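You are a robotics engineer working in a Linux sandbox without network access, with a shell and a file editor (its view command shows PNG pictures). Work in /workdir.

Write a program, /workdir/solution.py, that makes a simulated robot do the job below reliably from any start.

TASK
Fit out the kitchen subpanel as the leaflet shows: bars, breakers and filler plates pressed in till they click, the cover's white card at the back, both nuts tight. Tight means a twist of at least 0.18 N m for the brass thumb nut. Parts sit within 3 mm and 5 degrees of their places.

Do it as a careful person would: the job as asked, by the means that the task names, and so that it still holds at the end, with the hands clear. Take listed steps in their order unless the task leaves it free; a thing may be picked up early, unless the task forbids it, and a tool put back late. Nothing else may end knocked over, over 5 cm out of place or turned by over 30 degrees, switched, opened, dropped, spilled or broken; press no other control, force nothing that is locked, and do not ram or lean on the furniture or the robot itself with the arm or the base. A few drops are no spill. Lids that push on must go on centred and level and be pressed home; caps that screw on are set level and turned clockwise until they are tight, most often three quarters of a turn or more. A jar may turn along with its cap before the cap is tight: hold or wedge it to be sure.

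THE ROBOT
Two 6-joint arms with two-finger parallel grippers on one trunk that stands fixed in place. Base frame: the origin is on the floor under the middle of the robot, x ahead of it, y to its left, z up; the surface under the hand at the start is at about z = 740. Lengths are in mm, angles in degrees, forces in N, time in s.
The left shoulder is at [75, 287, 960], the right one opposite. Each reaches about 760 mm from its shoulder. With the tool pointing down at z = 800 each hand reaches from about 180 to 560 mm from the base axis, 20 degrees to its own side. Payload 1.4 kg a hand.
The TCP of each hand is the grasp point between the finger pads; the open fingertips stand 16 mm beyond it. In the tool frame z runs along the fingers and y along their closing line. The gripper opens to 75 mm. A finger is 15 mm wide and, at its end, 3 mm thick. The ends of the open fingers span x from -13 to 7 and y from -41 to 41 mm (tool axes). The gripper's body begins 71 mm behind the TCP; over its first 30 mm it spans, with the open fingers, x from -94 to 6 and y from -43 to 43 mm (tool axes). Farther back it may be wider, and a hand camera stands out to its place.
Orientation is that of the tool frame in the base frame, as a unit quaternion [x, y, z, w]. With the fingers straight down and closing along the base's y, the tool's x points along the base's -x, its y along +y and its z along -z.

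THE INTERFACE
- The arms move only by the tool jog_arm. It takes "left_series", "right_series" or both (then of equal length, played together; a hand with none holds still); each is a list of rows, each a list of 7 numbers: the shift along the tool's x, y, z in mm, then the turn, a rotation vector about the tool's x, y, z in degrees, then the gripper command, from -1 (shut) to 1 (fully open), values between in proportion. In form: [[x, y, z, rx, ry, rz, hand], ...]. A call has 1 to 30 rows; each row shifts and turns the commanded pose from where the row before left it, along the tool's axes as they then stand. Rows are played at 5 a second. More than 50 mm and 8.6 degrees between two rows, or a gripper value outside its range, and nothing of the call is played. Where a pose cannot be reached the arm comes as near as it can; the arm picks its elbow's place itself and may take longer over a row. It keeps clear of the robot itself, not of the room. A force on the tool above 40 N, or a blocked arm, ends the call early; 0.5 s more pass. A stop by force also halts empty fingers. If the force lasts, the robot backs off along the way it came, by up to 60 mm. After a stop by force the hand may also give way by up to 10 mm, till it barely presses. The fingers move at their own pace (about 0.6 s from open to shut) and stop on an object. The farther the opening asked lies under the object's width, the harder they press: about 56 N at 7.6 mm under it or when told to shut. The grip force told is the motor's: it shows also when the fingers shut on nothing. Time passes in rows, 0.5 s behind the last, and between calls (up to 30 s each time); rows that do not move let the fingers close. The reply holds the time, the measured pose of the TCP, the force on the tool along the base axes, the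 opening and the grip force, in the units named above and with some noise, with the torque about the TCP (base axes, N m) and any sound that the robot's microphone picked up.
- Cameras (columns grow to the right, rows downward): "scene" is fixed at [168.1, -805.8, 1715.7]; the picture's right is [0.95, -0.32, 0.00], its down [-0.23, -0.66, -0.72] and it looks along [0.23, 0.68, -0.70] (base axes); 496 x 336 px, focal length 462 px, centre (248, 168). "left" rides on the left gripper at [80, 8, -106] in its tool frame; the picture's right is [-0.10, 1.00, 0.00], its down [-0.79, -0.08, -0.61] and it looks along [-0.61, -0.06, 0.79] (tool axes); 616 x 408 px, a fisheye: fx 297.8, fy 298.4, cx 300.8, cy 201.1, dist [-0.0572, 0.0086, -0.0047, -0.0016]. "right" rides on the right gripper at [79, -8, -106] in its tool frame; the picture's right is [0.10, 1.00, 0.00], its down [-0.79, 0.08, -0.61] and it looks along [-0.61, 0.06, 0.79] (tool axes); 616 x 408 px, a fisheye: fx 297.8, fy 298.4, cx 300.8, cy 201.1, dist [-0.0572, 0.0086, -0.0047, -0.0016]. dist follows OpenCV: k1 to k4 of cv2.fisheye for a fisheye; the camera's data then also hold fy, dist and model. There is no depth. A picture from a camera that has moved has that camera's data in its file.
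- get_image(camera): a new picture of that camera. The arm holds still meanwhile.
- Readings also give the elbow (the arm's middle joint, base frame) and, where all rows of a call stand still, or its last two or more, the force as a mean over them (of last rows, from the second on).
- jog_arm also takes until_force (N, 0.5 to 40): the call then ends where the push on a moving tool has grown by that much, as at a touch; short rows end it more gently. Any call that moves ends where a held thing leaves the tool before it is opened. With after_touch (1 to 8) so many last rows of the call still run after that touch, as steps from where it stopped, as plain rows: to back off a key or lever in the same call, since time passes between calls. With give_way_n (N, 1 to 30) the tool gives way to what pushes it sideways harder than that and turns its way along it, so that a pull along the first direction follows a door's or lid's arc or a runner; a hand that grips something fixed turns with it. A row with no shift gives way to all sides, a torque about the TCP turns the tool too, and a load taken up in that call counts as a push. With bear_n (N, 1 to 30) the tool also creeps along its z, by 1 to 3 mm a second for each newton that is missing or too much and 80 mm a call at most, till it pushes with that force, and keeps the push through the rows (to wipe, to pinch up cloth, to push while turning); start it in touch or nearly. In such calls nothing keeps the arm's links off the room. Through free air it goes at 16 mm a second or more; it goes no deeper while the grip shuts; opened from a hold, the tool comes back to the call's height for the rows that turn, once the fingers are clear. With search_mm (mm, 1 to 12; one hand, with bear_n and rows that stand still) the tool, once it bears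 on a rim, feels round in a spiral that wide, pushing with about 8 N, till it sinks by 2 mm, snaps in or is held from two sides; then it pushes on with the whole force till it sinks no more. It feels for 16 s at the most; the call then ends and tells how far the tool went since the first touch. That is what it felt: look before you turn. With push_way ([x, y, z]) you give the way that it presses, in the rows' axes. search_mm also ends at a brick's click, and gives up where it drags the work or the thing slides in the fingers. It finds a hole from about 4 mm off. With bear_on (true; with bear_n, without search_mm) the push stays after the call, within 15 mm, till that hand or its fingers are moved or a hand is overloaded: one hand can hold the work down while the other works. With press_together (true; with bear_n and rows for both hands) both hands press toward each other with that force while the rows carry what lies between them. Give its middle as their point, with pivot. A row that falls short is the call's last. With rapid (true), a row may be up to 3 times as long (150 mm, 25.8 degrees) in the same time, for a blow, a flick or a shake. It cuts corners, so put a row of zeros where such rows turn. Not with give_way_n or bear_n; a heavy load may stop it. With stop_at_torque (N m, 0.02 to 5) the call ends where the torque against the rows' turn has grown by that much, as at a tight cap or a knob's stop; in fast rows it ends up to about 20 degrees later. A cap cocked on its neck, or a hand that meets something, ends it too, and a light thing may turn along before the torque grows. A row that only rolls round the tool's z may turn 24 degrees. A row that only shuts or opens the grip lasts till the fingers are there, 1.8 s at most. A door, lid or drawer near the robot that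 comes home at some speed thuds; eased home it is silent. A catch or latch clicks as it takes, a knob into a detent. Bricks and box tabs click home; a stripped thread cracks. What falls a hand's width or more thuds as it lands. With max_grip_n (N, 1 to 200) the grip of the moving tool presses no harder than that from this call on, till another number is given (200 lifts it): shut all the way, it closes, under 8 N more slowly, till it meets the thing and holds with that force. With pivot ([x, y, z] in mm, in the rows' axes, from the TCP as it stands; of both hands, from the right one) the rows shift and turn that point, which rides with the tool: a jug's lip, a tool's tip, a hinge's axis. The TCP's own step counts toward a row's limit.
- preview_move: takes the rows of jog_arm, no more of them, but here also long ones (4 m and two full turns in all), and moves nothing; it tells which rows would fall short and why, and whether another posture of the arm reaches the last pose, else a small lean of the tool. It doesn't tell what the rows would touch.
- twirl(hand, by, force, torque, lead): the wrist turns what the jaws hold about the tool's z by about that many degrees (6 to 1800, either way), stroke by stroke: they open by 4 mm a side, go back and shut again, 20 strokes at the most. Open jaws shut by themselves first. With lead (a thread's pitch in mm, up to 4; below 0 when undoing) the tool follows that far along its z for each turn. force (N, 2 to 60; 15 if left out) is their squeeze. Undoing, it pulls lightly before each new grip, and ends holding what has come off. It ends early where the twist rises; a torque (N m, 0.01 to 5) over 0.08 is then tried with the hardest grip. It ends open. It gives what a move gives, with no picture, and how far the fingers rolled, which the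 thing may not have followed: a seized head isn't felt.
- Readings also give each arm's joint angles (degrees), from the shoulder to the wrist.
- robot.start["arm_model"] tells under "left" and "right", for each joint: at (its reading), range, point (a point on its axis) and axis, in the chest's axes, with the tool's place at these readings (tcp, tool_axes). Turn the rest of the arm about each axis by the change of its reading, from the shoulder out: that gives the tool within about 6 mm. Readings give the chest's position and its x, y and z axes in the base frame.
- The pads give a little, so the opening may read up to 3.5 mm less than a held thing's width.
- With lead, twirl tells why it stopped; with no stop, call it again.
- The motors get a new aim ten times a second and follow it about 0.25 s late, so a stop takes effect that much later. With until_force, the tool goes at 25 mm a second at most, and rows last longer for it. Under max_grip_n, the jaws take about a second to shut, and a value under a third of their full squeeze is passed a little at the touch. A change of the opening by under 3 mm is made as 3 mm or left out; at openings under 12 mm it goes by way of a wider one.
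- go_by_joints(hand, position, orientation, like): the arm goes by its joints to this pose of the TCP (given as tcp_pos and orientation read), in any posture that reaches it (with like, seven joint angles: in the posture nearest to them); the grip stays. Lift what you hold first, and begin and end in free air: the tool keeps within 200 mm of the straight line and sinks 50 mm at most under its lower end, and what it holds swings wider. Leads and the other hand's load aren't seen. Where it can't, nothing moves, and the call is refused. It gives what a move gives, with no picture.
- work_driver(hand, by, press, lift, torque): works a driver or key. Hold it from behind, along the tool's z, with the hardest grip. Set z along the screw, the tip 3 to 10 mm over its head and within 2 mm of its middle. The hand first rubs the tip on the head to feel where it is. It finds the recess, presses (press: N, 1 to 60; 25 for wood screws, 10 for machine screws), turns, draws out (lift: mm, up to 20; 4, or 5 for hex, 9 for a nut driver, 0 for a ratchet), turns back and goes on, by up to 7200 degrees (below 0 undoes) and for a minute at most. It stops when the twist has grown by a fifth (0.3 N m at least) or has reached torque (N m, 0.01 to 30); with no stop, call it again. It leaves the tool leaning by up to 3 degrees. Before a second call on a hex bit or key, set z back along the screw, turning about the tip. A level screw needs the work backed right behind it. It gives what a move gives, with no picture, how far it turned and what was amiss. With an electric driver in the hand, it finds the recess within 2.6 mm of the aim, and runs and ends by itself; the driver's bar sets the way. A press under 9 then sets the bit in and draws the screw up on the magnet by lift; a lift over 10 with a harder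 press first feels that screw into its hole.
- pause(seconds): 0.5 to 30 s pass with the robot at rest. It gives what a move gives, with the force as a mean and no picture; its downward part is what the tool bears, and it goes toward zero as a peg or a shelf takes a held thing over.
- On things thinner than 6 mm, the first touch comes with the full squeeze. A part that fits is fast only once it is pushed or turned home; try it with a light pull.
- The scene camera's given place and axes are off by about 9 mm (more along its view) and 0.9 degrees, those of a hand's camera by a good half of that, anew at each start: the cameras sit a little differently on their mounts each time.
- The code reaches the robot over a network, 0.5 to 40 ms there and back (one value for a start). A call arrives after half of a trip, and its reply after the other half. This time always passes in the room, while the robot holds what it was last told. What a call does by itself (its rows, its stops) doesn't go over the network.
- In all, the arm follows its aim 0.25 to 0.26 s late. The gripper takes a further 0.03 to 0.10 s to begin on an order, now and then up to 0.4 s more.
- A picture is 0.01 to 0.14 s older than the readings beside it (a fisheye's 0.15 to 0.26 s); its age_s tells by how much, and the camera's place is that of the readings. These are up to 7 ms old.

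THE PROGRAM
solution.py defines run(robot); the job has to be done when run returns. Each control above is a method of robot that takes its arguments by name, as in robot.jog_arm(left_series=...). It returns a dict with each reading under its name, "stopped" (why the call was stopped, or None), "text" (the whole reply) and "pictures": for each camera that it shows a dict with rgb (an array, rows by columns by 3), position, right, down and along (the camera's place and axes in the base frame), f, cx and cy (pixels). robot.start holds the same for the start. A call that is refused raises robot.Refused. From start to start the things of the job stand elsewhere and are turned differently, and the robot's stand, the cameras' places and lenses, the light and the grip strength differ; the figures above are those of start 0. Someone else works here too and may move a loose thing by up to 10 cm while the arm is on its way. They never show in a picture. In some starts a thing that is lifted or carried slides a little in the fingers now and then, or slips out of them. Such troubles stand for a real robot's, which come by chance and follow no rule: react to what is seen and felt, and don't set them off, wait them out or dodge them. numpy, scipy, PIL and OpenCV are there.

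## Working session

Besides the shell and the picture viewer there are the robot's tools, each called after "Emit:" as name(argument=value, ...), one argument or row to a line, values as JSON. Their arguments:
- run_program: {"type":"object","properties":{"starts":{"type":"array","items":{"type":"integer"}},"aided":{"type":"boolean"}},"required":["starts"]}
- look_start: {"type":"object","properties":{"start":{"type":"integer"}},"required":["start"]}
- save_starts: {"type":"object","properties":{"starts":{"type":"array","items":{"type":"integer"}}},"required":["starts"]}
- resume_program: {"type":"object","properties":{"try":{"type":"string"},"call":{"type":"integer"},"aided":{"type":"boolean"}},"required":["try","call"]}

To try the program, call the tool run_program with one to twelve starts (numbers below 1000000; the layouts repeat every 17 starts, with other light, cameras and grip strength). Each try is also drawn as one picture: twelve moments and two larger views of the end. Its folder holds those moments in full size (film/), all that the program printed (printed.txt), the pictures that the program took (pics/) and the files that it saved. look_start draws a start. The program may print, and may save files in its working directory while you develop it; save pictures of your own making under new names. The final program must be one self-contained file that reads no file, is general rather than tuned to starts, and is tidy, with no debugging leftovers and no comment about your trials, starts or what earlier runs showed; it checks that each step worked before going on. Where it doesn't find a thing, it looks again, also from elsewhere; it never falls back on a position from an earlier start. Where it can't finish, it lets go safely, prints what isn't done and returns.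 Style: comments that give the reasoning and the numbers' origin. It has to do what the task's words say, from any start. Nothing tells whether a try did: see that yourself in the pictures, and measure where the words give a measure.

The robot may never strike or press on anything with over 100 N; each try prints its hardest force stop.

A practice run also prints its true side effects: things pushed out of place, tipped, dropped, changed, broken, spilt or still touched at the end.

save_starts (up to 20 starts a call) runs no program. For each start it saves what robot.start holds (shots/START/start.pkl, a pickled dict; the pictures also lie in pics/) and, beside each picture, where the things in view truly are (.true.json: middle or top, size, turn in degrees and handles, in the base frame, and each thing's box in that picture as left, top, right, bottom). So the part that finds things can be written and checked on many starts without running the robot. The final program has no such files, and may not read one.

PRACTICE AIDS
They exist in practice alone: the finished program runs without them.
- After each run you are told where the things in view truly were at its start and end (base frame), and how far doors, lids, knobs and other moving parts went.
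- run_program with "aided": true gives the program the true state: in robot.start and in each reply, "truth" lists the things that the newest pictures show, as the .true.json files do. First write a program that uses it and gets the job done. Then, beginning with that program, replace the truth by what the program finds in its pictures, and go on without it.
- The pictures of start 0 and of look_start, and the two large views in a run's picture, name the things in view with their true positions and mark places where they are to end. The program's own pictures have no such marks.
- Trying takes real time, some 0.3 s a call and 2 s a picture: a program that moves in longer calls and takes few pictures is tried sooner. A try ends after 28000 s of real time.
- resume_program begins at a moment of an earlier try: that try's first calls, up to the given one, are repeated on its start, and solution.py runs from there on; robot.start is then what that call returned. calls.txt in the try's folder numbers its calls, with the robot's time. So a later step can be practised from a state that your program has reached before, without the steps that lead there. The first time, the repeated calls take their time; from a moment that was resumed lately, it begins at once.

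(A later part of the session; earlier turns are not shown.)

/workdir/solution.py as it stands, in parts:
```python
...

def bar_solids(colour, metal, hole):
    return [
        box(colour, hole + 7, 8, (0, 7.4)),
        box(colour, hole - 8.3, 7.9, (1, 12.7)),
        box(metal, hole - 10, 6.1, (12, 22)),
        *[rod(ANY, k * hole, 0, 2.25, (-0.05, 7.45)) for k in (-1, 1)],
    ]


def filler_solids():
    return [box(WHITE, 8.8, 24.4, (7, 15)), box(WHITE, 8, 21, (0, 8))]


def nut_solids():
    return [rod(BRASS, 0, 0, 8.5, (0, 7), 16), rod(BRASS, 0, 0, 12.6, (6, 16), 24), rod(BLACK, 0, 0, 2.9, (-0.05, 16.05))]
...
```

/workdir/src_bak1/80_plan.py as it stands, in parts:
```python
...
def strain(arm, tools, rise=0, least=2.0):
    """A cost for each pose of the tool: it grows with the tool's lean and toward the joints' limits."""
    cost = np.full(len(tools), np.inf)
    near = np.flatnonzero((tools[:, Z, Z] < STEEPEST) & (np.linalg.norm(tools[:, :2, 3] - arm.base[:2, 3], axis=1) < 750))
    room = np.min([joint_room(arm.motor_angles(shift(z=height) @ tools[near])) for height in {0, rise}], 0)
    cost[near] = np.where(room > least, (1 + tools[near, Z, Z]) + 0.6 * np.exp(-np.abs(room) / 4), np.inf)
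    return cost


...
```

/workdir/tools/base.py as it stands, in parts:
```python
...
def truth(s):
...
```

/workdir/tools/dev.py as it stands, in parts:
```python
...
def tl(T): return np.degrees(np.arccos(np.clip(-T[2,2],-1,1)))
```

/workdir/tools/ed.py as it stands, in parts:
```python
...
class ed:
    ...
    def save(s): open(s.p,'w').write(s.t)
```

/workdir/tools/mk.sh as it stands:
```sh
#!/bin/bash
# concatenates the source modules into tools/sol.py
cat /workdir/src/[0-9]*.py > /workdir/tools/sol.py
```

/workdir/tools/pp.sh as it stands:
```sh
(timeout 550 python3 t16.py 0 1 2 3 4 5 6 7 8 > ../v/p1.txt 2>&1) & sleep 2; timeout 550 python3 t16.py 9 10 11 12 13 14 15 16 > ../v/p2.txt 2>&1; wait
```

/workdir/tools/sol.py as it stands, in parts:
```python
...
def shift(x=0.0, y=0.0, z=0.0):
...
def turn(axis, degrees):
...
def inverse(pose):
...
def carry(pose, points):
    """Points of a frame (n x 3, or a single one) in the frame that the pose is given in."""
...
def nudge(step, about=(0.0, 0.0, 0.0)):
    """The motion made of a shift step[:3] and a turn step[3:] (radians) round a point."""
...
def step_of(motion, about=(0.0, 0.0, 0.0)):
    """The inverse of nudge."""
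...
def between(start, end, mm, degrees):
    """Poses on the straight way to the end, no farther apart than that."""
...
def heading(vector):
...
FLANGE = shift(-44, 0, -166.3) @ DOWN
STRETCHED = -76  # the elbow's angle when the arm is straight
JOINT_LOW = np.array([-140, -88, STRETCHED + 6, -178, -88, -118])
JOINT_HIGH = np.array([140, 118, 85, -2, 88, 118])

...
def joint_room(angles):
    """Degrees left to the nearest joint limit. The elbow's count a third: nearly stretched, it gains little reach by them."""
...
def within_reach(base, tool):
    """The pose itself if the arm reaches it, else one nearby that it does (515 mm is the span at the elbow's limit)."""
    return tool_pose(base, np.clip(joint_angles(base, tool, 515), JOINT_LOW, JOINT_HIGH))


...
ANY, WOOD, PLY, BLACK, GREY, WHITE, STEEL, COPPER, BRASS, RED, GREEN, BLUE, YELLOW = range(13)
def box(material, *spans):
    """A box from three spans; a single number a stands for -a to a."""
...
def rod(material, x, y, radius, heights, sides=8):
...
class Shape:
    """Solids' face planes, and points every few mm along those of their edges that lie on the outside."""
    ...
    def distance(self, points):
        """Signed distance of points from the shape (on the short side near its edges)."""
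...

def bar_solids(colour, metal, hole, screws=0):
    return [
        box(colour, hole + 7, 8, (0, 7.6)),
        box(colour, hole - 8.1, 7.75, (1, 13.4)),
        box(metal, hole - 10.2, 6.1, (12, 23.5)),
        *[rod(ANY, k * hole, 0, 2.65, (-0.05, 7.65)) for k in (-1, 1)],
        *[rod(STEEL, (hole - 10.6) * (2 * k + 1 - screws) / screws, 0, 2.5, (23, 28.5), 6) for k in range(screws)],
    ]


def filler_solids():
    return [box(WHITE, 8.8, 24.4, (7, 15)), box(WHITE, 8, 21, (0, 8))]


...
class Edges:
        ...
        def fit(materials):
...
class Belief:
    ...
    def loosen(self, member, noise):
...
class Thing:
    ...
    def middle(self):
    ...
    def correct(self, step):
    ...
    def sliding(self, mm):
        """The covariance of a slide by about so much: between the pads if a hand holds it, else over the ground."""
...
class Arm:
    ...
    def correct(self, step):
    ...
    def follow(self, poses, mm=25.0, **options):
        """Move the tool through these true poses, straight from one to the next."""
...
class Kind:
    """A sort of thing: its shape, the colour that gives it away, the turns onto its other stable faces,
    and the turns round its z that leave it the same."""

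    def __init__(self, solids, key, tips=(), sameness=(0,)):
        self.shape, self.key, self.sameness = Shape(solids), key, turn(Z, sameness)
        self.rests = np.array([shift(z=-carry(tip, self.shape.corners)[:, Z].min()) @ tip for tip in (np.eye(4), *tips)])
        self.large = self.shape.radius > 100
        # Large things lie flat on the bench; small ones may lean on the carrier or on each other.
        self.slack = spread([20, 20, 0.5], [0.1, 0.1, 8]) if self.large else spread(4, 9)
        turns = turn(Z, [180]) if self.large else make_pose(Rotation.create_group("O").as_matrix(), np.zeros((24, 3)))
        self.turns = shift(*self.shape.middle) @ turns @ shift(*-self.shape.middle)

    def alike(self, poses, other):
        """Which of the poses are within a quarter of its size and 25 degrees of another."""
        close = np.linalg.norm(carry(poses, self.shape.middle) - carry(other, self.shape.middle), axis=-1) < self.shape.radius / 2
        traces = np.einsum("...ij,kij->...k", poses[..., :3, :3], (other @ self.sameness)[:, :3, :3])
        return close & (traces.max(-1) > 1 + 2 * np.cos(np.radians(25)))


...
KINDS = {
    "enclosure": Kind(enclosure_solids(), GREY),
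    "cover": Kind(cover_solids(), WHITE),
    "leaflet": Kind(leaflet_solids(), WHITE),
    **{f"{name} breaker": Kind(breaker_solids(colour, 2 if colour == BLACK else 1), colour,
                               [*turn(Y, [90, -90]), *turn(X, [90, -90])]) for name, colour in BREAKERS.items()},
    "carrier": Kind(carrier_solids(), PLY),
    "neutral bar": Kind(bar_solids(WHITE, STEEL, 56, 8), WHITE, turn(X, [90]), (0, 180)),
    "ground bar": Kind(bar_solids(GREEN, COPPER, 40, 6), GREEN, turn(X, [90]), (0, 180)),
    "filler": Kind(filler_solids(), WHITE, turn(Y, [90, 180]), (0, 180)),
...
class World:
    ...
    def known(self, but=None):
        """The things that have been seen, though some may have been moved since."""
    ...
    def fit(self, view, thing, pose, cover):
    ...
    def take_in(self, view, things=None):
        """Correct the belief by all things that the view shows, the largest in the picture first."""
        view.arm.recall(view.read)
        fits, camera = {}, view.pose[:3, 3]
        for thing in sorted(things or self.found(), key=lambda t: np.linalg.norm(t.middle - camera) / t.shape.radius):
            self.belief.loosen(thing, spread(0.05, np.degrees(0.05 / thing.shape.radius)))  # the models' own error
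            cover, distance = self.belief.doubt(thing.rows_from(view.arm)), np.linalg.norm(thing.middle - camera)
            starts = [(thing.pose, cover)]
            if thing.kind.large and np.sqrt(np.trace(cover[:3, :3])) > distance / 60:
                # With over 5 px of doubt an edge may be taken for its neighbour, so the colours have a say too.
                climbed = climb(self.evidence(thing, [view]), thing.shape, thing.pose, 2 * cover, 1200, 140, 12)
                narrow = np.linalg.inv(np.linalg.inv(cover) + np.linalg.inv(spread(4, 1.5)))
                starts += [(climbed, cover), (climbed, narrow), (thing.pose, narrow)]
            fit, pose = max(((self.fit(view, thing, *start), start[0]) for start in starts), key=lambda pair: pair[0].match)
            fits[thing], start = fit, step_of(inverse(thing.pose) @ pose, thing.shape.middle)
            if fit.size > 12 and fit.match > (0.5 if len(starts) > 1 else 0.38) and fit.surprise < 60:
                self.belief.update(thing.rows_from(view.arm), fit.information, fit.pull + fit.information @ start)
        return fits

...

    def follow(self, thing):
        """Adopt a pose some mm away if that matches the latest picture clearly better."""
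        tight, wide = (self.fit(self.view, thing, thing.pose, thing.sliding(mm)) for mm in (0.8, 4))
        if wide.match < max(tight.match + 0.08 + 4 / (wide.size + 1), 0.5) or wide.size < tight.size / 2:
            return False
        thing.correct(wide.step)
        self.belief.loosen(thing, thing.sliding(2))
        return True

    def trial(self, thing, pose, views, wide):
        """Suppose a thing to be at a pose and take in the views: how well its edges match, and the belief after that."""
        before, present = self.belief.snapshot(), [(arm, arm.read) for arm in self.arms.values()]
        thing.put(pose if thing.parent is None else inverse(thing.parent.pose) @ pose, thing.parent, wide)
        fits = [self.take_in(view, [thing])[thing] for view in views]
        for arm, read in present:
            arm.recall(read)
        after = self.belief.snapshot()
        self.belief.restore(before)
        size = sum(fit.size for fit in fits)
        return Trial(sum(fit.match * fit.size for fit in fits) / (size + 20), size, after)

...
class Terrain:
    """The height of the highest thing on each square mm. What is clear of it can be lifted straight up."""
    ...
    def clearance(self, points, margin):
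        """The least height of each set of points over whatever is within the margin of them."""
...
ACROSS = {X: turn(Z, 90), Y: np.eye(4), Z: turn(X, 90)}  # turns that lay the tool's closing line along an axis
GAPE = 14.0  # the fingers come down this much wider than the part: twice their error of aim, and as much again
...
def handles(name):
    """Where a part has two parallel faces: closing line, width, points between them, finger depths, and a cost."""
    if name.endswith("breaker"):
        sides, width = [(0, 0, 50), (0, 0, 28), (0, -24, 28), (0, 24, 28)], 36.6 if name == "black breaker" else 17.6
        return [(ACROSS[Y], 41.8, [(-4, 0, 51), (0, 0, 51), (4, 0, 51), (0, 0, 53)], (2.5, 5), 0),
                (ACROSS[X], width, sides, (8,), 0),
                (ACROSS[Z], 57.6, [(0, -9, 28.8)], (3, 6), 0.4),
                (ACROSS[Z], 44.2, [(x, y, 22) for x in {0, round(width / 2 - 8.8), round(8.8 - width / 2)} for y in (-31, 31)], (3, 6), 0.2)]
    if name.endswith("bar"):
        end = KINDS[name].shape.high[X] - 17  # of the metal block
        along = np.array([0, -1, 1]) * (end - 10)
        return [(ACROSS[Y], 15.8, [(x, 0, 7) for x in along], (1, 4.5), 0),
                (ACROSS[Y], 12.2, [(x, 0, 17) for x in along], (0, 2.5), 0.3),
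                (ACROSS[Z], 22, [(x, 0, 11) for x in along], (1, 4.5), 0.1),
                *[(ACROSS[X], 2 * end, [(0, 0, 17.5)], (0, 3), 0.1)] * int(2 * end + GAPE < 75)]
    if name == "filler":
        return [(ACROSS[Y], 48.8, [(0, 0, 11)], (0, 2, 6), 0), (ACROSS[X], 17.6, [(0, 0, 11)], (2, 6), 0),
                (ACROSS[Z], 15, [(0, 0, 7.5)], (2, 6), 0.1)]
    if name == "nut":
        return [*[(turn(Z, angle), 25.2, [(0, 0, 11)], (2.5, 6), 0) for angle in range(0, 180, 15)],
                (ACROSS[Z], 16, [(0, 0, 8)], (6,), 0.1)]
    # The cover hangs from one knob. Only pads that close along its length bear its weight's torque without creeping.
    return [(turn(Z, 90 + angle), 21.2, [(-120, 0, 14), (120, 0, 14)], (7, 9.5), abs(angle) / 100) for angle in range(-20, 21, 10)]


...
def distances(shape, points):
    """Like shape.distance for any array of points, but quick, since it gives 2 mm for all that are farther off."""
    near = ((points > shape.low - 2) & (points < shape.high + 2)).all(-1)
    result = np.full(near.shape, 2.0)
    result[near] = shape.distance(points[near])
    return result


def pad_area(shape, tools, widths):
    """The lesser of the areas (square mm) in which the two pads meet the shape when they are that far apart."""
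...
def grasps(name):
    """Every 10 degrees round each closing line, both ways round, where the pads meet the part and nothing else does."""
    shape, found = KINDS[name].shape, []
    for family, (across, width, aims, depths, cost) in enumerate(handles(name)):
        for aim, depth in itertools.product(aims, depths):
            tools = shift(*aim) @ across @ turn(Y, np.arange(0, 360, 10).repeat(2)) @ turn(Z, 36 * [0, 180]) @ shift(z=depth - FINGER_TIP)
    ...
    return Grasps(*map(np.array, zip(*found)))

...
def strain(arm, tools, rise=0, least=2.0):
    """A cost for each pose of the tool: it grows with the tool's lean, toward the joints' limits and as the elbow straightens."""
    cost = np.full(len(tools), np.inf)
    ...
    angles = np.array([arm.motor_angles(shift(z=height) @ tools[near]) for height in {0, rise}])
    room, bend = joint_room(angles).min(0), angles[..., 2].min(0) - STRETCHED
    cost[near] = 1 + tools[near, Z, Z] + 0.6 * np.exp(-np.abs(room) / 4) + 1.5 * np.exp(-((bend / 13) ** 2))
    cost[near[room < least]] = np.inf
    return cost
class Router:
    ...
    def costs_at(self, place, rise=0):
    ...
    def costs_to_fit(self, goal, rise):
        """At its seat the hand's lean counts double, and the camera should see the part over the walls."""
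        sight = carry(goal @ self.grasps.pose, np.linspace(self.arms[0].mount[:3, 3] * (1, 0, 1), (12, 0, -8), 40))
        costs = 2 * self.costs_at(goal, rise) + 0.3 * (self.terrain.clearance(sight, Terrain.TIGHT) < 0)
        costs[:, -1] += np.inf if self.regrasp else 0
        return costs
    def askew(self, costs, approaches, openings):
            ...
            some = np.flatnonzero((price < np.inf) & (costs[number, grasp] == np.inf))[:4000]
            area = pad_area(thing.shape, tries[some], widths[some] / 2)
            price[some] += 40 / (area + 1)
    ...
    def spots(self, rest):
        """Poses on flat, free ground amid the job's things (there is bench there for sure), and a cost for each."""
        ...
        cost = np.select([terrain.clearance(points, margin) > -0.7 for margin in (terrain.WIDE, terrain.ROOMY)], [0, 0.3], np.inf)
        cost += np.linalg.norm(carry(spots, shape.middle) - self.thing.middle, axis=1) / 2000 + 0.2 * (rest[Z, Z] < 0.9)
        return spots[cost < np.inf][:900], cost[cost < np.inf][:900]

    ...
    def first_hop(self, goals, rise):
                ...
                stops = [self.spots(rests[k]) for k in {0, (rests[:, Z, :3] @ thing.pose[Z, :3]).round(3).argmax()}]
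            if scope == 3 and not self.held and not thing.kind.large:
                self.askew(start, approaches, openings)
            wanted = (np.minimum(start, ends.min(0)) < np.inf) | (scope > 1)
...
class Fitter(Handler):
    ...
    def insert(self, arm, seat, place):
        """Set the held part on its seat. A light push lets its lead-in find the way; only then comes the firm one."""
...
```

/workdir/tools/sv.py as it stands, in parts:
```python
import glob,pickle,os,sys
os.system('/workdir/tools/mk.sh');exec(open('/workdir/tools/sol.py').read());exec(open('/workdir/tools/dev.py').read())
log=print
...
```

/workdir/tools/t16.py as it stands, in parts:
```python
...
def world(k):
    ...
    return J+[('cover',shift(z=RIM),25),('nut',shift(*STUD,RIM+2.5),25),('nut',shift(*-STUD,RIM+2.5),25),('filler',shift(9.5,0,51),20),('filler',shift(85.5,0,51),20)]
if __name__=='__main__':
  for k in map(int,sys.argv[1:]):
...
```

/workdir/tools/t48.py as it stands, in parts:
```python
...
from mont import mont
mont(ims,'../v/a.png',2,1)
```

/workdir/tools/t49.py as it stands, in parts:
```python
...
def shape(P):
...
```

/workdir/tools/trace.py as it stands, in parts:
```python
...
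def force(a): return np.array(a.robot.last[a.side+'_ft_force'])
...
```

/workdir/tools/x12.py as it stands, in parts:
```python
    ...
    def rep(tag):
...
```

```bash
cd /workdir; cp -r src src_bak3; grep -v "^    look" runs/027_start0/log.txt | cut -c1-170 | awk '/INSTALL cover/{f=1} f' | head -150
```

```text
INSTALL cover [350 t575 c160] 690MB
  plan 0.2s cover [521. 498. 752.] yaw90 tilt0 left fam2 tilt30>30 skew0 [537. 518. 740.] up1.0
  take [350 t575 c161]
    down [ 0.3  0.2 -1.   0.  -0.3 -0.1] [ 0. -1. -0.]
  took True w20.8/21.2 [-0.5  0.5 -0.5 -3.  -2.6  0.4]
  plan 0.0s cover [514. 502. 835.] yaw91 tilt4 left fam-1 tilt27>28 skew0 [521. 496. 740.] up1.0
  set_down [360 t592 c163]
 SETBACK [372 t612 c166] the hand didn't get down
  plan 0.0s cover [526. 499. 757.] yaw-160 tilt1 left fam-1 tilt28>27 skew0 [515. 498. 740.] up1.0
  set_down [372 t612 c166]
    down [-0.9 -3.  -0.7  0.5 -0.3 -0.5] [ 2. -0.  0.]
  lies cover [518. 500. 753.] yaw-161 tilt0 [-3.4 -0.9  0.1 -0.1  0.1  0.7]
  plan 0.0s cover [518. 500. 753.] yaw-161 tilt0 left fam3 tilt10>10 skew0 FINAL
  take [387 t630 c168]
    down [ 0.5  0.3  0.5  0.2 -0.2 -0.1] [-0. -0.  1.]
  took True w20.5/21.2 [-0.3 -0.7 -1.   5.2  1.4 -0.8]
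  plan 0.0s cover [496. 492. 823.] yaw-161 tilt11 left fam-1 tilt11>12 skew0 FINAL
  insert [396 t644 c170] tilt12
    press 0 moved [-0.4  1.   0.3] [ 0. -1. -3.] False
INSTALL nut [410 t667 c177] 690MB
  plan 3.2s nut [677.  32. 748.] yaw-27 tilt2 left fam10 tilt47>50 skew14 FINAL
  take [410 t667 c181]
 SETBACK [414 t678 c182] the nut isn't where it was
 RECOVER [414 t678 c182] ['cover', 'nut']
   choose False nut [677.  32. 748.] yaw-26 tilt0
   choose False nut [677.  32. 748.] yaw-26 tilt0
   choose False nut [677.  32. 748.] yaw-26 tilt0
  plan 3.5s nut [677.  32. 748.] yaw-26 tilt0 left fam9 tilt52>40 skew16 FINAL
  take [427 t705 c191]
    RETAKE
 SETBACK [433 t718 c193] the nut isn't where it was
 RECOVER [433 t718 c193] ['nut']
  plan 3.0s nut [678.  31. 748.] yaw-24 tilt0 left fam9 tilt52>40 skew16 FINAL
  take [440 t730 c197]
      ! 449 stopped in row 2 (left hand): the force on the tool passed its limit at 40 N (the readings are from after the stop); the commanded pose is now the measured on
 SETBACK [449 t745 c199] stopped in row 2 (left hand): the force on the tool passed its limit at 40 N (the readings are from after the stop); the commanded pose is now th
  plan 2.9s nut [679.  31. 748.] yaw-25 tilt0 left fam10 tilt47>50 skew14 FINAL
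  take [449 t745 c202]
 SETBACK [458 t760 c204] the hand didn't get down
FAILED nut
INSTALL nut [458 t760 c204] 690MB
  plan 2.8s nut [678.  32. 748.] yaw-23 tilt0 left fam8 tilt49>50 skew19 FINAL
  take [458 t760 c207]
    RETAKE
      ! 470 stopped in row 1 (left hand): the force on the tool passed its limit at 40 N (the readings are from after the stop); the commanded pose is now the measured on
 SETBACK [470 t776 c209] stopped in row 1 (left hand): the force on the tool passed its limit at 40 N (the readings are from after the stop); the commanded pose is now th
  plan 2.4s nut [680.  30. 748.] yaw-22 tilt0 left fam9 tilt52>40 skew16 FINAL
  take [470 t776 c211]
    down [-0.4  0.5 -0.2 -0.2 -0.2  0.2] [-1.  1.  0.]
  took True w24.7/25.2 [ 2.2 -0.   0.3 -0.9 11.6 -0.6]
  plan 0.6s nut [672.  38. 852.] yaw-9 tilt4 left fam-1 tilt52>51 skew0 FINAL
  insert [482 t793 c214] tilt51
    press 0 moved [0.9 0.4 0.7] [-0. -0.  1.] False
    press 0 moved [ 0.7 -0.5  1.1] [-2.  2. -0.] False
    press 0 moved [0.6 0.2 0.6] [-1.  0. -0.] False
    follow nut
    press 0 moved [ 0.7 -0.6  2.3] [-1.  0. -0.] False
    press 0 moved [0.4 0.2 0.8] [ 1. -1. -1.] False
    press 0 moved [-0.4 -0.8  1.5] [-1.  1. -0.] False
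 SETBACK [536 t851 c227] it doesn't go home
  plan 1.2s nut [514.  44. 832.] yaw55 tilt1 left fam-1 tilt53>53 skew0 [502.  73. 797.] up1.0
  set_down [536 t851 c228]
    down [-0.9 -0.5 -1.   0.2 -0.1  0. ] [ 2. -1. -0.]
  lies nut [502.  73. 806.] yaw69 tilt1 [ 0.6  0.7  1.4  0.5  1.2 -1.3]
  plan 0.6s nut [502.  73. 806.] yaw69 tilt1 left fam10 tilt9>10 skew0 FINAL
  take [549 t866 c231]
    down [-0.2 -0.3  0.2  0.2 -0.1  0. ] [-1.  0.  1.]
  took True w25.1/25.2 [ 0.4 -0.3 -0.2 -0.1 -0.2 -0. ]
  plan 0.6s nut [503.  77. 848.] yaw70 tilt2 left fam-1 tilt8>10 skew0 FINAL
  insert [558 t881 c235] tilt10
    press 0 moved [ 0.1 -0.4  0.6] [-3.  3. -1.] False
  stroke left 23 tilt20 z23.0
      ! 578 stopped in row 2 (left hand): the force on the tool passed its limit at 40 N (the readings are from after the stop); the commanded pose is now the measured on
    RETAKE
 SETBACK [579 t909 c242] the cover isn't where it was
 RECOVER [579 t909 c242] ['cover', 'leaflet']
  stroke left 23 tilt20 z23.0
      ! 591 stopped in row 1 (left hand): the force on the tool passed its limit at 40 N (the readings are from after the stop); the commanded pose is now the measured on
    RETAKE
 SETBACK [592 t930 c246] the cover isn't where it was
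FAILED nut
INSTALL nut [592 t930 c246] 690MB
 RECOVER [592 t930 c246] ['cover', 'leaflet']
  plan 1.1s nut [ 569. -245.  757.] yaw135 tilt3 right fam11 tilt50>50 skew0 FINAL
  take [599 t945 c249]
    down [-0.4  0.3 -0.3  0.2 -0.  -0.3] [-0. -0.  0.]
  took True w24.7/25.2 [-0.7  0.1  0.5  0.1  2.1 -0.1]
  plan 1.0s nut [ 566. -249.  853.] yaw136 tilt2 right fam-1 tilt50>52 skew0 FINAL
  insert [609 t961 c252] tilt52
    press 0 moved [0.4 0.3 0.7] [-2. -3. -2.] False
  stroke left 28 tilt20 z19.7
    down [ 1.1 -0.4 -0.6 -0.1 -0.1 -0. ] [-0.  1.  0.]
    turned True h6.1 left 0 off [ 0.1  0.5 -0.9] [ 1. -2. -1.] Tz0.00 25.0
    turned True h5.6 left 0 off [-0.1 -1.4 -1.7] [ 3. -0. -1.] Tz-0.01 24.6
    turned True h5.5 left 0 off [-0.2 -0.7 -0.4] [ 2. -0. -1.] Tz0.03 24.9
    turned True h4.8 left 0 off [ 0.  -0.  -0.7] [2. 0. 0.] Tz0.04 25.2
    turned True h4.3 left 1 off [ 0.2  0.5 -0.5] [2. 0. 1.] Tz0.07 24.9
    turned True h3.9 left 0 off [-0.1  1.  -1.5] [ 2. -0. -0.] Tz0.05 24.6
    turned True h3.3 left 1 off [-0.1  1.1 -0. ] [ 1.  0. -1.] Tz-0.02 24.9
    turned True h2.6 left 1 off [ 0.2  0.8 -0.6] [ 3. -0. -0.] Tz0.04 25.2
    turned True h2.5 left 0 off [-0.1  1.  -1.3] [1. 1. 0.] Tz-0.07 25.0
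    turned True h2.2 left 0 off [-0.1  1.  -1.6] [ 1. -0.  1.] Tz0.03 24.6
      ! 688 stopped in row 22 (left hand): the torque grew by the amount asked; the commanded pose is now the measured one 
    turned False h1.4 left 55 off [ 0.8  3.9 -2.3] [-1.  0.  0.] Tz0.04 24.8
      ! 693 stopped in row 3 (left hand): the torque grew by the amount asked; the commanded pose is now the measured one 
    turned False h0.9 left 158 off [-1.1  7.8 -0.3] [-0. -1.  1.] Tz0.06 24.8
INSTALL nut [695 t1173 c263] 690MB
 SURVEY [695 t1173 c263]
 surveyed [725 t1233 c266] [] [(array([ 0.4,  1.9, -2.3,  5.5,  1. , -3.4]), array([-0.3, -0.9])), (array([ 0.9,  0.2, -0.2, -1.2, -1.7, -0.7]), array([-0. , -0.9]))]
 SETBACK [725 t1233 c266] no way to bring it to its place
 SURVEY [725 t1233 c266]
 surveyed [755 t1292 c268] [] [(array([ 0.4,  1.9, -2.3,  5.5,  1. , -3.4]), array([-0.3, -0.9])), (array([ 0.9,  0.2, -0.2, -1.2, -1.7, -0.7]), array([-0. , -0.9]))]
 SETBACK [755 t1292 c268] no way to bring it to its place
 SURVEY [755 t1292 c268]
 surveyed [785 t1351 c271] [] [(array([ 0.4,  1.9, -2.3,  5.5,  1. , -3.4]), array([-0.3, -0.9])), (array([ 0.9,  0.2, -0.2, -1.2, -1.7, -0.7]), array([-0. , -0.9]))]
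 SETBACK [785 t1351 c271] no way to bring it to its place
 SURVEY [785 t1351 c271]
 surveyed [815 t1410 c274] [] [(array([ 0.4,  1.9, -2.3,  5.5,  1. , -3.4]), array([-0.3, -0.9])), (array([ 0.9,  0.2, -0.2, -1.2, -1.7, -0.7]), array([-0. , -0.9]))]
 SETBACK [815 t1410 c274] no way to bring it to its place
 SURVEY [815 t1410 c274]
 surveyed [845 t1469 c276] [] [(array([ 0.4,  1.9, -2.3,  5.5,  1. , -3.4]), array([-0.3, -0.9])), (array([ 0.9,  0.2, -0.2, -1.2, -1.7, -0.7]), array([-0. , -0.9]))]
 SETBACK [845 t1469 c276] no way to bring it to its place
 SURVEY [845 t1469 c276]
 surveyed [875 t1528 c279] [] [(array([ 0.4,  1.9, -2.3,  5.5,  1. , -3.4]), array([-0.3, -0.9])), (array([ 0.9,  0.2, -0.2, -1.2, -1.7, -0.7]), array([-0. , -0.9]))]
 SETBACK [875 t1528 c279] no way to bring it to its place
 SURVEY [875 t1528 c279]
 surveyed [905 t1587 c281] [] [(array([ 0.4,  1.9, -2.3,  5.5,  1. , -3.4]), array([-0.3, -0.9])), (array([ 0.9,  0.2, -0.2, -1.2, -1.7, -0.7]), array([-0. , -0.9]))]
 SETBACK [905 t1587 c281] no way to bring it to its place
FAILED nut
END [906 t1591 c282] [(array([ 0.4,  1.9, -2.3,  5.5,  1. , -3.4]), array([-0.3, -0.9])), (array([ 0.9,  0.2, -0.2, -1.2, -1.7, -0.7]), array([-0. , -0.9]))]
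```

```bash
cd /workdir; grep -v "^    look" runs/027_start6/log.txt | cut -c1-170 | head -120
```

```text
 SURVEY [0 t0 c1]
   choose True cover [444. 502. 753.] yaw-78 tilt0
   choose True leaflet [701. 185. 872.] yaw-6 tilt0
   choose True red breaker [412. -71. 782.] yaw-90 tilt0
   choose True red breaker [ 302. -204.  783.] yaw-90 tilt0
   choose True blue breaker [ 302. -149.  782.] yaw-90 tilt0
   choose True blue breaker [ 301. -260.  782.] yaw-90 tilt1
   choose True green breaker [ 412. -124.  782.] yaw-90 tilt0
   choose True yellow breaker [ 412. -177.  783.] yaw-90 tilt0
   choose True black breaker [301. -81. 782.] yaw-90 tilt1
   choose True carrier [ 397. -171.  749.] yaw-0 tilt0
   choose True neutral bar [ 487. -124.  760.] yaw90 tilt0
   choose True ground bar [ 585. -209.  749.] yaw-84 tilt86
   choose True filler [ 382. -227.  757.] yaw4 tilt0
   choose True filler [ 404. -275.  757.] yaw89 tilt0
   choose True nut [ 458. -262.  757.] yaw157 tilt0
   choose True nut [535. -24. 754.] yaw-3 tilt90
 surveyed [30 t57 c70] [] [(array([-0.4,  0.3, -0.3, -1.8, -0. ,  0.7]), array([ 0.1, -0.7])), (array([-0.2,  1. , -1.1, -2.5, -0.6, -0.2]), array([-0.2, -1.2]))]
INSTALL neutral bar [30 t57 c70] 311MB
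  plan 0.0s neutral bar [ 487. -124.  760.] yaw90 tilt0 right fam0 tilt30>30 skew0 FINAL
  take [30 t57 c71]
    down [ 1.   0.3 -0.3 -0.1 -0.2  0.1] [2. 0. 0.]
  took True w15.4/15.8 [-1.3 -0.3 -0.6 -0.   1.4 -0.2]
  plan 0.0s neutral bar [ 486. -124.  853.] yaw90 tilt2 right fam-1 tilt30>31 skew0 FINAL
  insert [39 t99 c73] tilt31
      ! 48  heard: snap
    press 24 moved [ 0.4 -0.8 -0.8] [ 3.  4. -0.] True
INSTALL ground bar [52 t117 c76] 311MB
  plan 0.5s ground bar [ 586. -209.  749.] yaw-84 tilt86 right fam2 tilt20>20 skew0 [ 502. -213.  757.] up0.0
  take [52 t117 c77]
 SETBACK [58 t126 c79] the ground bar isn't where it was
 RECOVER [58 t126 c79] ['ground bar']
  plan 0.4s ground bar [ 586. -209.  749.] yaw-85 tilt86 right fam2 tilt4>0 skew0 [ 507. -243.  757.] up0.0
  take [65 t140 c81]
    down [-0.3 -0.5 -0.2 -0.  -0.2  0.2] [-3. -0. -0.]
    follow ground bar
    RETAKE
    follow ground bar
  took True w23.2/22.0 [ 3.1  0.4 -5.7  0.5  3.8 -0.7]
  plan 0.3s ground bar [ 558. -208.  852.] yaw-83 tilt88 None
  plan 3.6s ground bar [ 558. -208.  852.] yaw-83 tilt88 None
  PUT BACK [82 t161 c88]
    press 0 moved [4.5 0.6 9.8] [ 4.  1. -1.] True
 SETBACK [88 t175 c88] no way to bring it to its place
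 RECOVER [88 t175 c88] ['ground bar']
    follow ground bar
    follow ground bar
    follow ground bar
  plan 1.8s ground bar [ 590. -211.  765.] yaw-81 tilt87 right fam2 tilt12>0 skew6 [ 507. -243.  756.] up0.0
  take [94 t184 c91]
    down [ 0.8  0.3  0.6  0.1 -0.2 -0.1] [ 0. -0.  0.]
  took True w12.6/22.0 [ 2.8  2.6 -2.3  1.   2.8  0.4]
  plan 0.3s ground bar [ 580. -203.  855.] yaw-82 tilt83 right fam-1 tilt10>3 skew0 [ 515. -238.  756.] up0.0
  set_down [103 t199 c93]
 SETBACK [113 t216 c95] the hand didn't get down
  plan 0.4s ground bar [ 506. -241.  768.] yaw111 tilt90 right fam-1 tilt6>6 skew0 [ 507. -243.  756.] up0.0
  set_down [113 t216 c95]
    follow ground bar
 SETBACK [122 t227 c96] the hand didn't get down
  PUT BACK [122 t227 c96]
    press 0 moved [1.5 0.2 0.1] [-1.  0.  0.] True
FAILED ground bar
INSTALL ground bar [129 t243 c96] 666MB
 RECOVER [129 t243 c96] ['ground bar']
    follow ground bar
    follow ground bar
    follow ground bar
  plan 2.1s ground bar [ 594. -208.  766.] yaw-72 tilt86 right fam2 tilt14>0 skew4 [ 496. -221.  756.] up0.0
  take [135 t252 c100]
  took False w37.8/22.0 False
  plan 2.2s ground bar [ 600. -205.  765.] yaw-76 tilt87 right fam2 tilt13>0 skew9 [ 519. -219.  756.] up0.0
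  take [137 t257 c103]
    down [ 0.2  0.7  1.1 -0.2 -0.  -0. ] [-1. -0.  1.]
 SETBACK [145 t269 c104] the fingers closed to 0 mm on the ground bar, not 22
  plan 2.0s ground bar [ 600. -204.  765.] yaw-77 tilt87 right fam2 tilt13>0 skew9 [ 492. -220.  756.] up0.0
  take [145 t269 c106]
    down [-0.1 -2.7 -3.   0.2  0.3 -0.2] [-1. -0.  1.]
 SETBACK [156 t284 c108] the fingers closed to 0 mm on the ground bar, not 22
  plan 2.4s ground bar [ 600. -204.  765.] yaw-77 tilt87 right fam2 tilt13>0 skew9 [ 492. -220.  756.] up0.0
  take [156 t284 c110]
    down [ 0.6  2.   2.1 -0.6 -0.1  0.1] [-0. -2. -1.]
 SETBACK [169 t301 c112] the fingers closed to 0 mm on the ground bar, not 22
  plan 2.1s ground bar [ 600. -204.  764.] yaw-77 tilt87 right fam2 tilt13>0 skew9 [ 493. -220.  756.] up0.0
  take [169 t301 c114]
  took False w40.0/22.0 False
  plan 1.9s ground bar [ 607. -202.  764.] yaw-72 tilt87 right fam2 tilt13>0 skew9 [ 493. -220.  756.] up0.0
  take [172 t306 c117]
    down [ 0.1  0.3  1.1  0.2 -0.2  0. ] [-1. -0. -1.]
 SETBACK [182 t320 c119] the fingers closed to 0 mm on the ground bar, not 22
  plan 1.8s ground bar [ 608. -202.  764.] yaw-72 tilt88 right fam2 tilt13>10 skew11 [ 517. -216.  756.] up0.0
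  take [182 t320 c120]
    down [-1.   0.2 -0.1 -0.1  0.1 -0.1] [ 0. -0.  0.]
    reconsider False ground bar [ 601. -207.  852.] yaw102 tilt89 by 8/158
  took True w12.8/22.0 [   6.8   -3.9    5.6   -1.4 -158.    15.4]
  plan 0.3s ground bar [ 601. -207.  852.] yaw102 tilt89 right fam-1 tilt12>16 skew0 [ 502. -212.  756.] up0.0
  set_down [193 t335 c123]
 SETBACK [201 t348 c124] the hand didn't get down
  plan 0.2s ground bar [ 501. -223.  764.] yaw-9 tilt90 right fam-1 tilt15>15 skew0 [ 502. -212.  756.] up0.0
  set_down [201 t348 c124]
 SETBACK [210 t359 c125] the hand didn't get down
  plan 0.3s ground bar [ 500. -224.  764.] yaw-9 tilt90 right fam-1 tilt15>15 skew0 [ 493. -220.  757.] up0.0
  set_down [210 t359 c125]
 SETBACK [219 t370 c126] the hand didn't get down
  PUT BACK [219 t370 c126]
    press 0 moved [-0.7  0.3  0.4] [-2. -1. -0.] True
FAILED ground bar
END [227 t389 c127] [(array([-0.4,  0.4, -0.4, -1.6, -0. ,  0.7]), array([ 0.1, -0.6])), (array([-0.2,  2.4, -0.9, -3.6, -0.6, -0.1]), array([-0.1, -1.5]))]
```

```bash
cd /workdir; cat > /tmp/e1.py <<'EOF'
import sys
sys.path.insert(0,'/workdir/tools'); from ed import ed
ed('10').rep('''STRETCHED = -76  # the elbow's angle when the arm is straight
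JOINT_LOW = np.array([-140, -88, STRETCHED + 6, -178, -88, -118])
''','''# The arm is straight at an elbow angle of -76, but from about -58 on it sways and misreads its force.
JOINT_LOW = np.array([-140, -88, -60, -178, -88, -118])
''').rep('(515 mm is the span at the elbow\'s limit)','(511 mm is the span at the elbow\'s limit)').rep('tool, 515)','tool, 511)').save()
ed('30').between('def bar_solids','def filler_solids','''def bar_solids(colour, metal, hole):
    return [
        box(colour, hole + 7, 8, (0, 7.6)),
        box(colour, hole - 8.1, 7.75, (1, 13.4)),
        box(metal, hole - 10.2, 6.1, (12, 23.5)),
        *[rod(ANY, k * hole, 0, 2.65, (-0.05, 7.65)) for k in (-1, 1)],
    ]


def bar_screws(hole, count):
    return [rod(STEEL, (hole - 10.6) * (2 * k + 1 - count) / count, 0, 2.5, (23, 28.5), 6) for k in range(count)]


''').save()
ed('70').between('    """A sort of thing','        self.rests','''    """A sort of thing: its solids, the colour that gives it away, the turns onto its other stable faces,
    the turns round its z that leave it the same, and trim that is seen but that fingers don't feel."""

    def __init__(self, solids, key, tips=(), sameness=(0,), trim=()):
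        self.shape, self.key, self.sameness = Shape([*solids, *trim]), key, turn(Z, sameness)
        self.core = Shape(solids) if trim else self.shape
''').rep('Kind(bar_solids(WHITE, STEEL, 56, 8), WHITE, turn(X, [90]), (0, 180))','Kind(bar_solids(WHITE, STEEL, 56), WHITE, turn(X, [90]), (0, 180), bar_screws(56, 8))'
).rep('Kind(bar_solids(GREEN, COPPER, 40, 6), GREEN, turn(X, [90]), (0, 180))','Kind(bar_solids(GREEN, COPPER, 40), GREEN, turn(X, [90]), (0, 180), bar_screws(40, 6))'
).rep('''            if fit.size > 12 and fit.match > (0.5 if len(starts) > 1 else 0.38) and fit.surprise < 60:
''','''            least = 0.5 if len(starts) > 1 else 0.3 if thing.parent is view.arm else 0.38  # a held part lies in shade
            if fit.size > 12 and fit.match > least and fit.surprise < 60:
''').between('    def follow(self, thing)','    def trial(','''    def follow(self, thing):
        """Adopt a pose some mm away if that matches the latest picture clearly better."""
        tight, poses, lead = self.fit(self.view, thing, thing.pose, thing.sliding(0.8)), [thing.pose], 0.08
        if thing.parent is self.view.arm:  # it may have slid between the pads by the 5 mm from one of its edges to the next
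            slides = shift([4, -4, 0, 0], 0, [0, 0, 4, -4])
            poses, lead = [thing.pose, *thing.parent.pose @ slides @ thing.local], 0.04
        fits = [(self.fit(self.view, thing, pose, thing.sliding(4 if pose is poses[0] else 1.5)), pose) for pose in poses]
        wide, pose = max(fits, key=lambda pair: pair[0].match * (pair[0].size > tight.size / 2))
        if wide.match < max(tight.match + lead + 4 / (wide.size + 1), 0.42 + lead) or wide.size <= tight.size / 2:
            return False
        thing.correct(step_of(inverse(thing.pose) @ pose @ nudge(wide.step, thing.shape.middle), thing.shape.middle))
        self.belief.loosen(thing, thing.sliding(2))
        return True

''').save()
ed('80').rep('''        return [(ACROSS[Y], 15.8, [(x, 0, 7) for x in along], (1, 4.5), 0),
                (ACROSS[Y], 12.2, [(x, 0, 17) for x in along], (0, 2.5), 0.3),
                (ACROSS[Z], 22, [(x, 0, 11) for x in along], (1, 4.5), 0.1),
                *[(ACROSS[X], 2 * end, [(0, 0, 17.5)], (0, 3), 0.1)] * int(2 * end + GAPE < 75)]
''','''        return [(ACROSS[Y], 15.8, [(x, 0, 7) for x in along], (1, 4.5), 0),
                (ACROSS[Y], 12.2, [(x, 0, 18.5) for x in along], (0, 2.5), 0.3),
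                (ACROSS[Z], 23.5, [(x, 0, 11.75) for x in along], (1, 4.5), 0.1),
                *[(ACROSS[X], 2 * end, [(0, 0, 19)], (0, 3), 0.1)] * int(2 * end + GAPE < 75)]
''').rep('''        end = KINDS[name].shape.high[X] - 17  # of the metal block''','''        end = KINDS[name].shape.high[X] - 17.2  # of the metal block'''
).rep('''    result[near] = shape.distance(points[near])
''','''    result[near] = np.hstack([shape.distance(some) for some in np.array_split(points[near], near.sum() // 20000 + 1)])
''').rep('shape, found = KINDS[name].shape, []','shape, found = KINDS[name].core, []'
).rep('area = pad_area(thing.shape, tries','area = pad_area(thing.kind.core, tries'
).rep('''it grows with the tool's lean, toward the joints' limits and as the elbow straightens."""''','''it grows with the tool's lean and toward the joints' limits."""'''
).between('    room, bend = ','    cost[near[room','''    room = joint_room(angles).min(0)
    cost[near] = 1 + tools[near, Z, Z] + 0.6 * np.exp(-np.abs(room) / 4)
''').rep('''        """At its seat the hand's lean counts double, and the camera should see the part over the walls."""
        sight = carry(goal @ self.grasps.pose, np.linspace(self.arms[0].mount[:3, 3] * (1, 0, 1), (12, 0, -8), 40))
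        costs = 2 * self.costs_at(goal, rise) + 0.3 * (self.terrain.clearance(sight, Terrain.TIGHT) < 0)
''','''        """At its seat the camera should see the part over the walls, and be pressed over its middle. The hand's lean
        counts double; from 30 degrees on parts start to slide off their seats, and at 40 a regrasp is the lesser evil."""
        tools = goal @ self.grasps.pose
        sight = carry(tools, np.linspace(self.arms[0].mount[:3, 3] * (1, 0, 1), (12, 0, -8), 40))
        costs = 2 * self.costs_at(goal, rise) + 0.3 * (self.terrain.clearance(sight, Terrain.TIGHT) < 0)
        costs += 9 * np.maximum(tools[:, Z, Z] + 0.87, 0)
        costs += np.linalg.norm(carry(self.grasps.pose, (0, 0, 10))[:, :2], axis=1) / 40 * (not self.thing.kind.large)
''').rep('''        cost += np.linalg.norm(carry(spots, shape.middle) - self.thing.middle, axis=1) / 2000 + 0.2 * (rest[Z, Z] < 0.9)
''','''        middles = carry(spots, shape.middle)
        cost += np.linalg.norm(middles - self.thing.middle, axis=1) / 2000 + 0.2 * (rest[Z, Z] < 0.9)
        cost += np.maximum(370 - middles[:, X], 0) / 200  # the bench ends near the robot, and what is dropped may roll
''').rep('''            if scope == 3 and not self.held and not thing.kind.large:
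''','''            if scope == 3 and self.held:  # it has slid so that the fingers would meet the ground first, and has to drop a little
                stops += [(shift(z=drop) @ spots[:300], fees[:300] + drop / 4) for spots, fees in stops for drop in (4, 8)]
            elif scope == 3 and not thing.kind.large:
''').save()
EOF
python3 /tmp/e1.py; tools/mk.sh; cd tools; cat sv.py; bash pp.sh; cat ../v/p1.txt ../v/p2.txt | grep -E "==|NOPLAN|RIGHT|sk|hops|Error|line"
```

```text
import glob,pickle,os,sys
os.system('/workdir/tools/mk.sh');exec(open('/workdir/tools/sol.py').read());exec(open('/workdir/tools/dev.py').read())
log=print
from base import truth
class Fake:
    def __init__(s,st): s.start=st
def load(k):
    st,out=pickle.load(open(glob.glob('/workdir/runs/01[78]_start%d/survey.pkl'%(102+k))[0],'rb'))
    w=World(Fake(st));V=[]
    for side,p,op,sl in out:
        a=w.arms[side];a.opening=op;V.append(View(p,a))
    return w,V
def ortho(v,z=740,x0=100,x1=1100,y0=-700,y1=1100,s=2.5):
    xs,ys=np.meshgrid(np.arange(x1,x0,-s),np.arange(y1,y0,-s),indexing='ij');P=np.stack([xs,ys,xs*0+z],-1).reshape(-1,3)
    c=carry(inverse(v.pose),P);px=v.project(c);ok=v.clear[v.cells(px)]
    return v.image[v.cells(px)].reshape(*xs.shape,3),(ok/np.linalg.norm(c,axis=1)).reshape(xs.shape)
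== layout 0
nut      L7[t54>49 sk16](521,104,798) L9[t19>19] 4.7s
hops 22 19s
== layout 1
hops 15 4s
== layout 2
blue bre L2[t6>10 sk26](436,462,751) L0[t50>40](407,482,742) L1[t0>0] 2.9s
hops 18 9s
== layout 3
ground b R3[t40>40 sk1](580,-301,757) R3[t50>40](354,-48,740) L0[t10>10] 2.1s
hops 26 12s
== layout 4
ground b R2[t28>30 sk7](357,-47,748) L2[t10>10](458,267,748) L3[t49>40](442,265,740) L3[t10>10] 3.1s
hops 29 11s
== layout 5
hops 16 5s
== layout 6
hops 17 7s
== layout 7
ground b R2[t46>30 sk27](371,127,748) L2[t10>10](421,471,748) L3[t49>40](389,449,740) L3[t0>0] 3.2s
nut      L1[t24>24 sk5](397,111,752) L2[t49>40] 4.2s
hops 25 12s
== layout 8
ground b RIGHT NOPLAN 4.3s
hops 21 10s
== layout 9
blue bre NOPLAN 3.5s
hops 23 18s
== layout 10
hops 18 7s
== layout 11
hops 23 8s
== layout 12
hops 17 4s
== layout 13
nut      NOPLAN 2.2s
hops 24 11s
== layout 14
neutral  RIGHT NOPLAN 6.5s
ground b RIGHT R2[t25>19 sk25](566,-33,757) R2[t39>39](589,57,757) L2[t29>29](451,536,750) L3[t49>40](383,528,742) L0[t10>10] 8.1s
hops 24 20s
== layout 15
hops 19 8s
== layout 16
hops 20 4s
```

```bash
cd /workdir/tools; cat > t52.py <<'EOF'
exec(open('t16.py').read().split("if __name__")[0])
ims=[]
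for k in map(int,sys.argv[1:]):
    w=world(k);T=Terrain(w.known());h=T.heights[270:1020,500:1700]
    im=cv2.applyColorMap(np.uint8(np.clip(np.sqrt(np.maximum(h-740,0))*28,0,255)),cv2.COLORMAP_TURBO)[::-1,::-1].copy()
    P=lambda x,y:(int(750-y),int(900-x))
    for s in (1,-1): cv2.circle(im,P(60,300*s),660,(255,255,255),1)
    for t in truth(k):
        if 'rag' in t['name']: cv2.circle(im,P(*t['centre'][:2]),40,(0,128,255),2);print(k,t['name'],t['centre'],t.get('size'))
    cv2.putText(im,str(k),(10,40),0,1.2,(255,255,255),2);ims.append(cv2.resize(im,None,fx=.75,fy=.75,interpolation=cv2.INTER_AREA))
    print(k,[where for where in ['%s %s y%.0f t%.0f'%(t.name,t.middle.round(),heading(t.pose[:3,0]),180-tl(t.pose)) for t in w.things if t.pose[2,2]<.95 or min(np.linalg.norm(t.middle[:2]-(60,300*s)) for s in (1,-1))>580 and not t.kind.large]])
cv2.imwrite('../v/a.png',np.vstack([np.hstack(ims[i:i+2]) for i in range(0,len(ims),2)]))
EOF
python3 t52.py 8 9 13 14
```

```text
8 ['ground bar [ 707. -149.  748.] y82 t90', 'nut [623. -30. 757.] y-11 t0']
9 ['blue breaker [ 228. -122.  756.] y-178 t90', 'black breaker [221. -18. 764.] y-180 t98']
13 ['black breaker [324.  84. 764.] y121 t97', 'neutral bar [580. -18. 763.] y-90 t0', 'ground bar [671. -96. 753.] y46 t93', 'nut [683. 151. 748.] y-117 t0']
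14 ['blue breaker [322.  51. 756.] y-180 t81', 'black breaker [347. 140. 764.] y118 t81', 'neutral bar [580.  52. 757.] y90 t96', 'ground bar [634. -89. 757.] y-66 t87', 'nut [664. 163. 748.] y64 t0']
```

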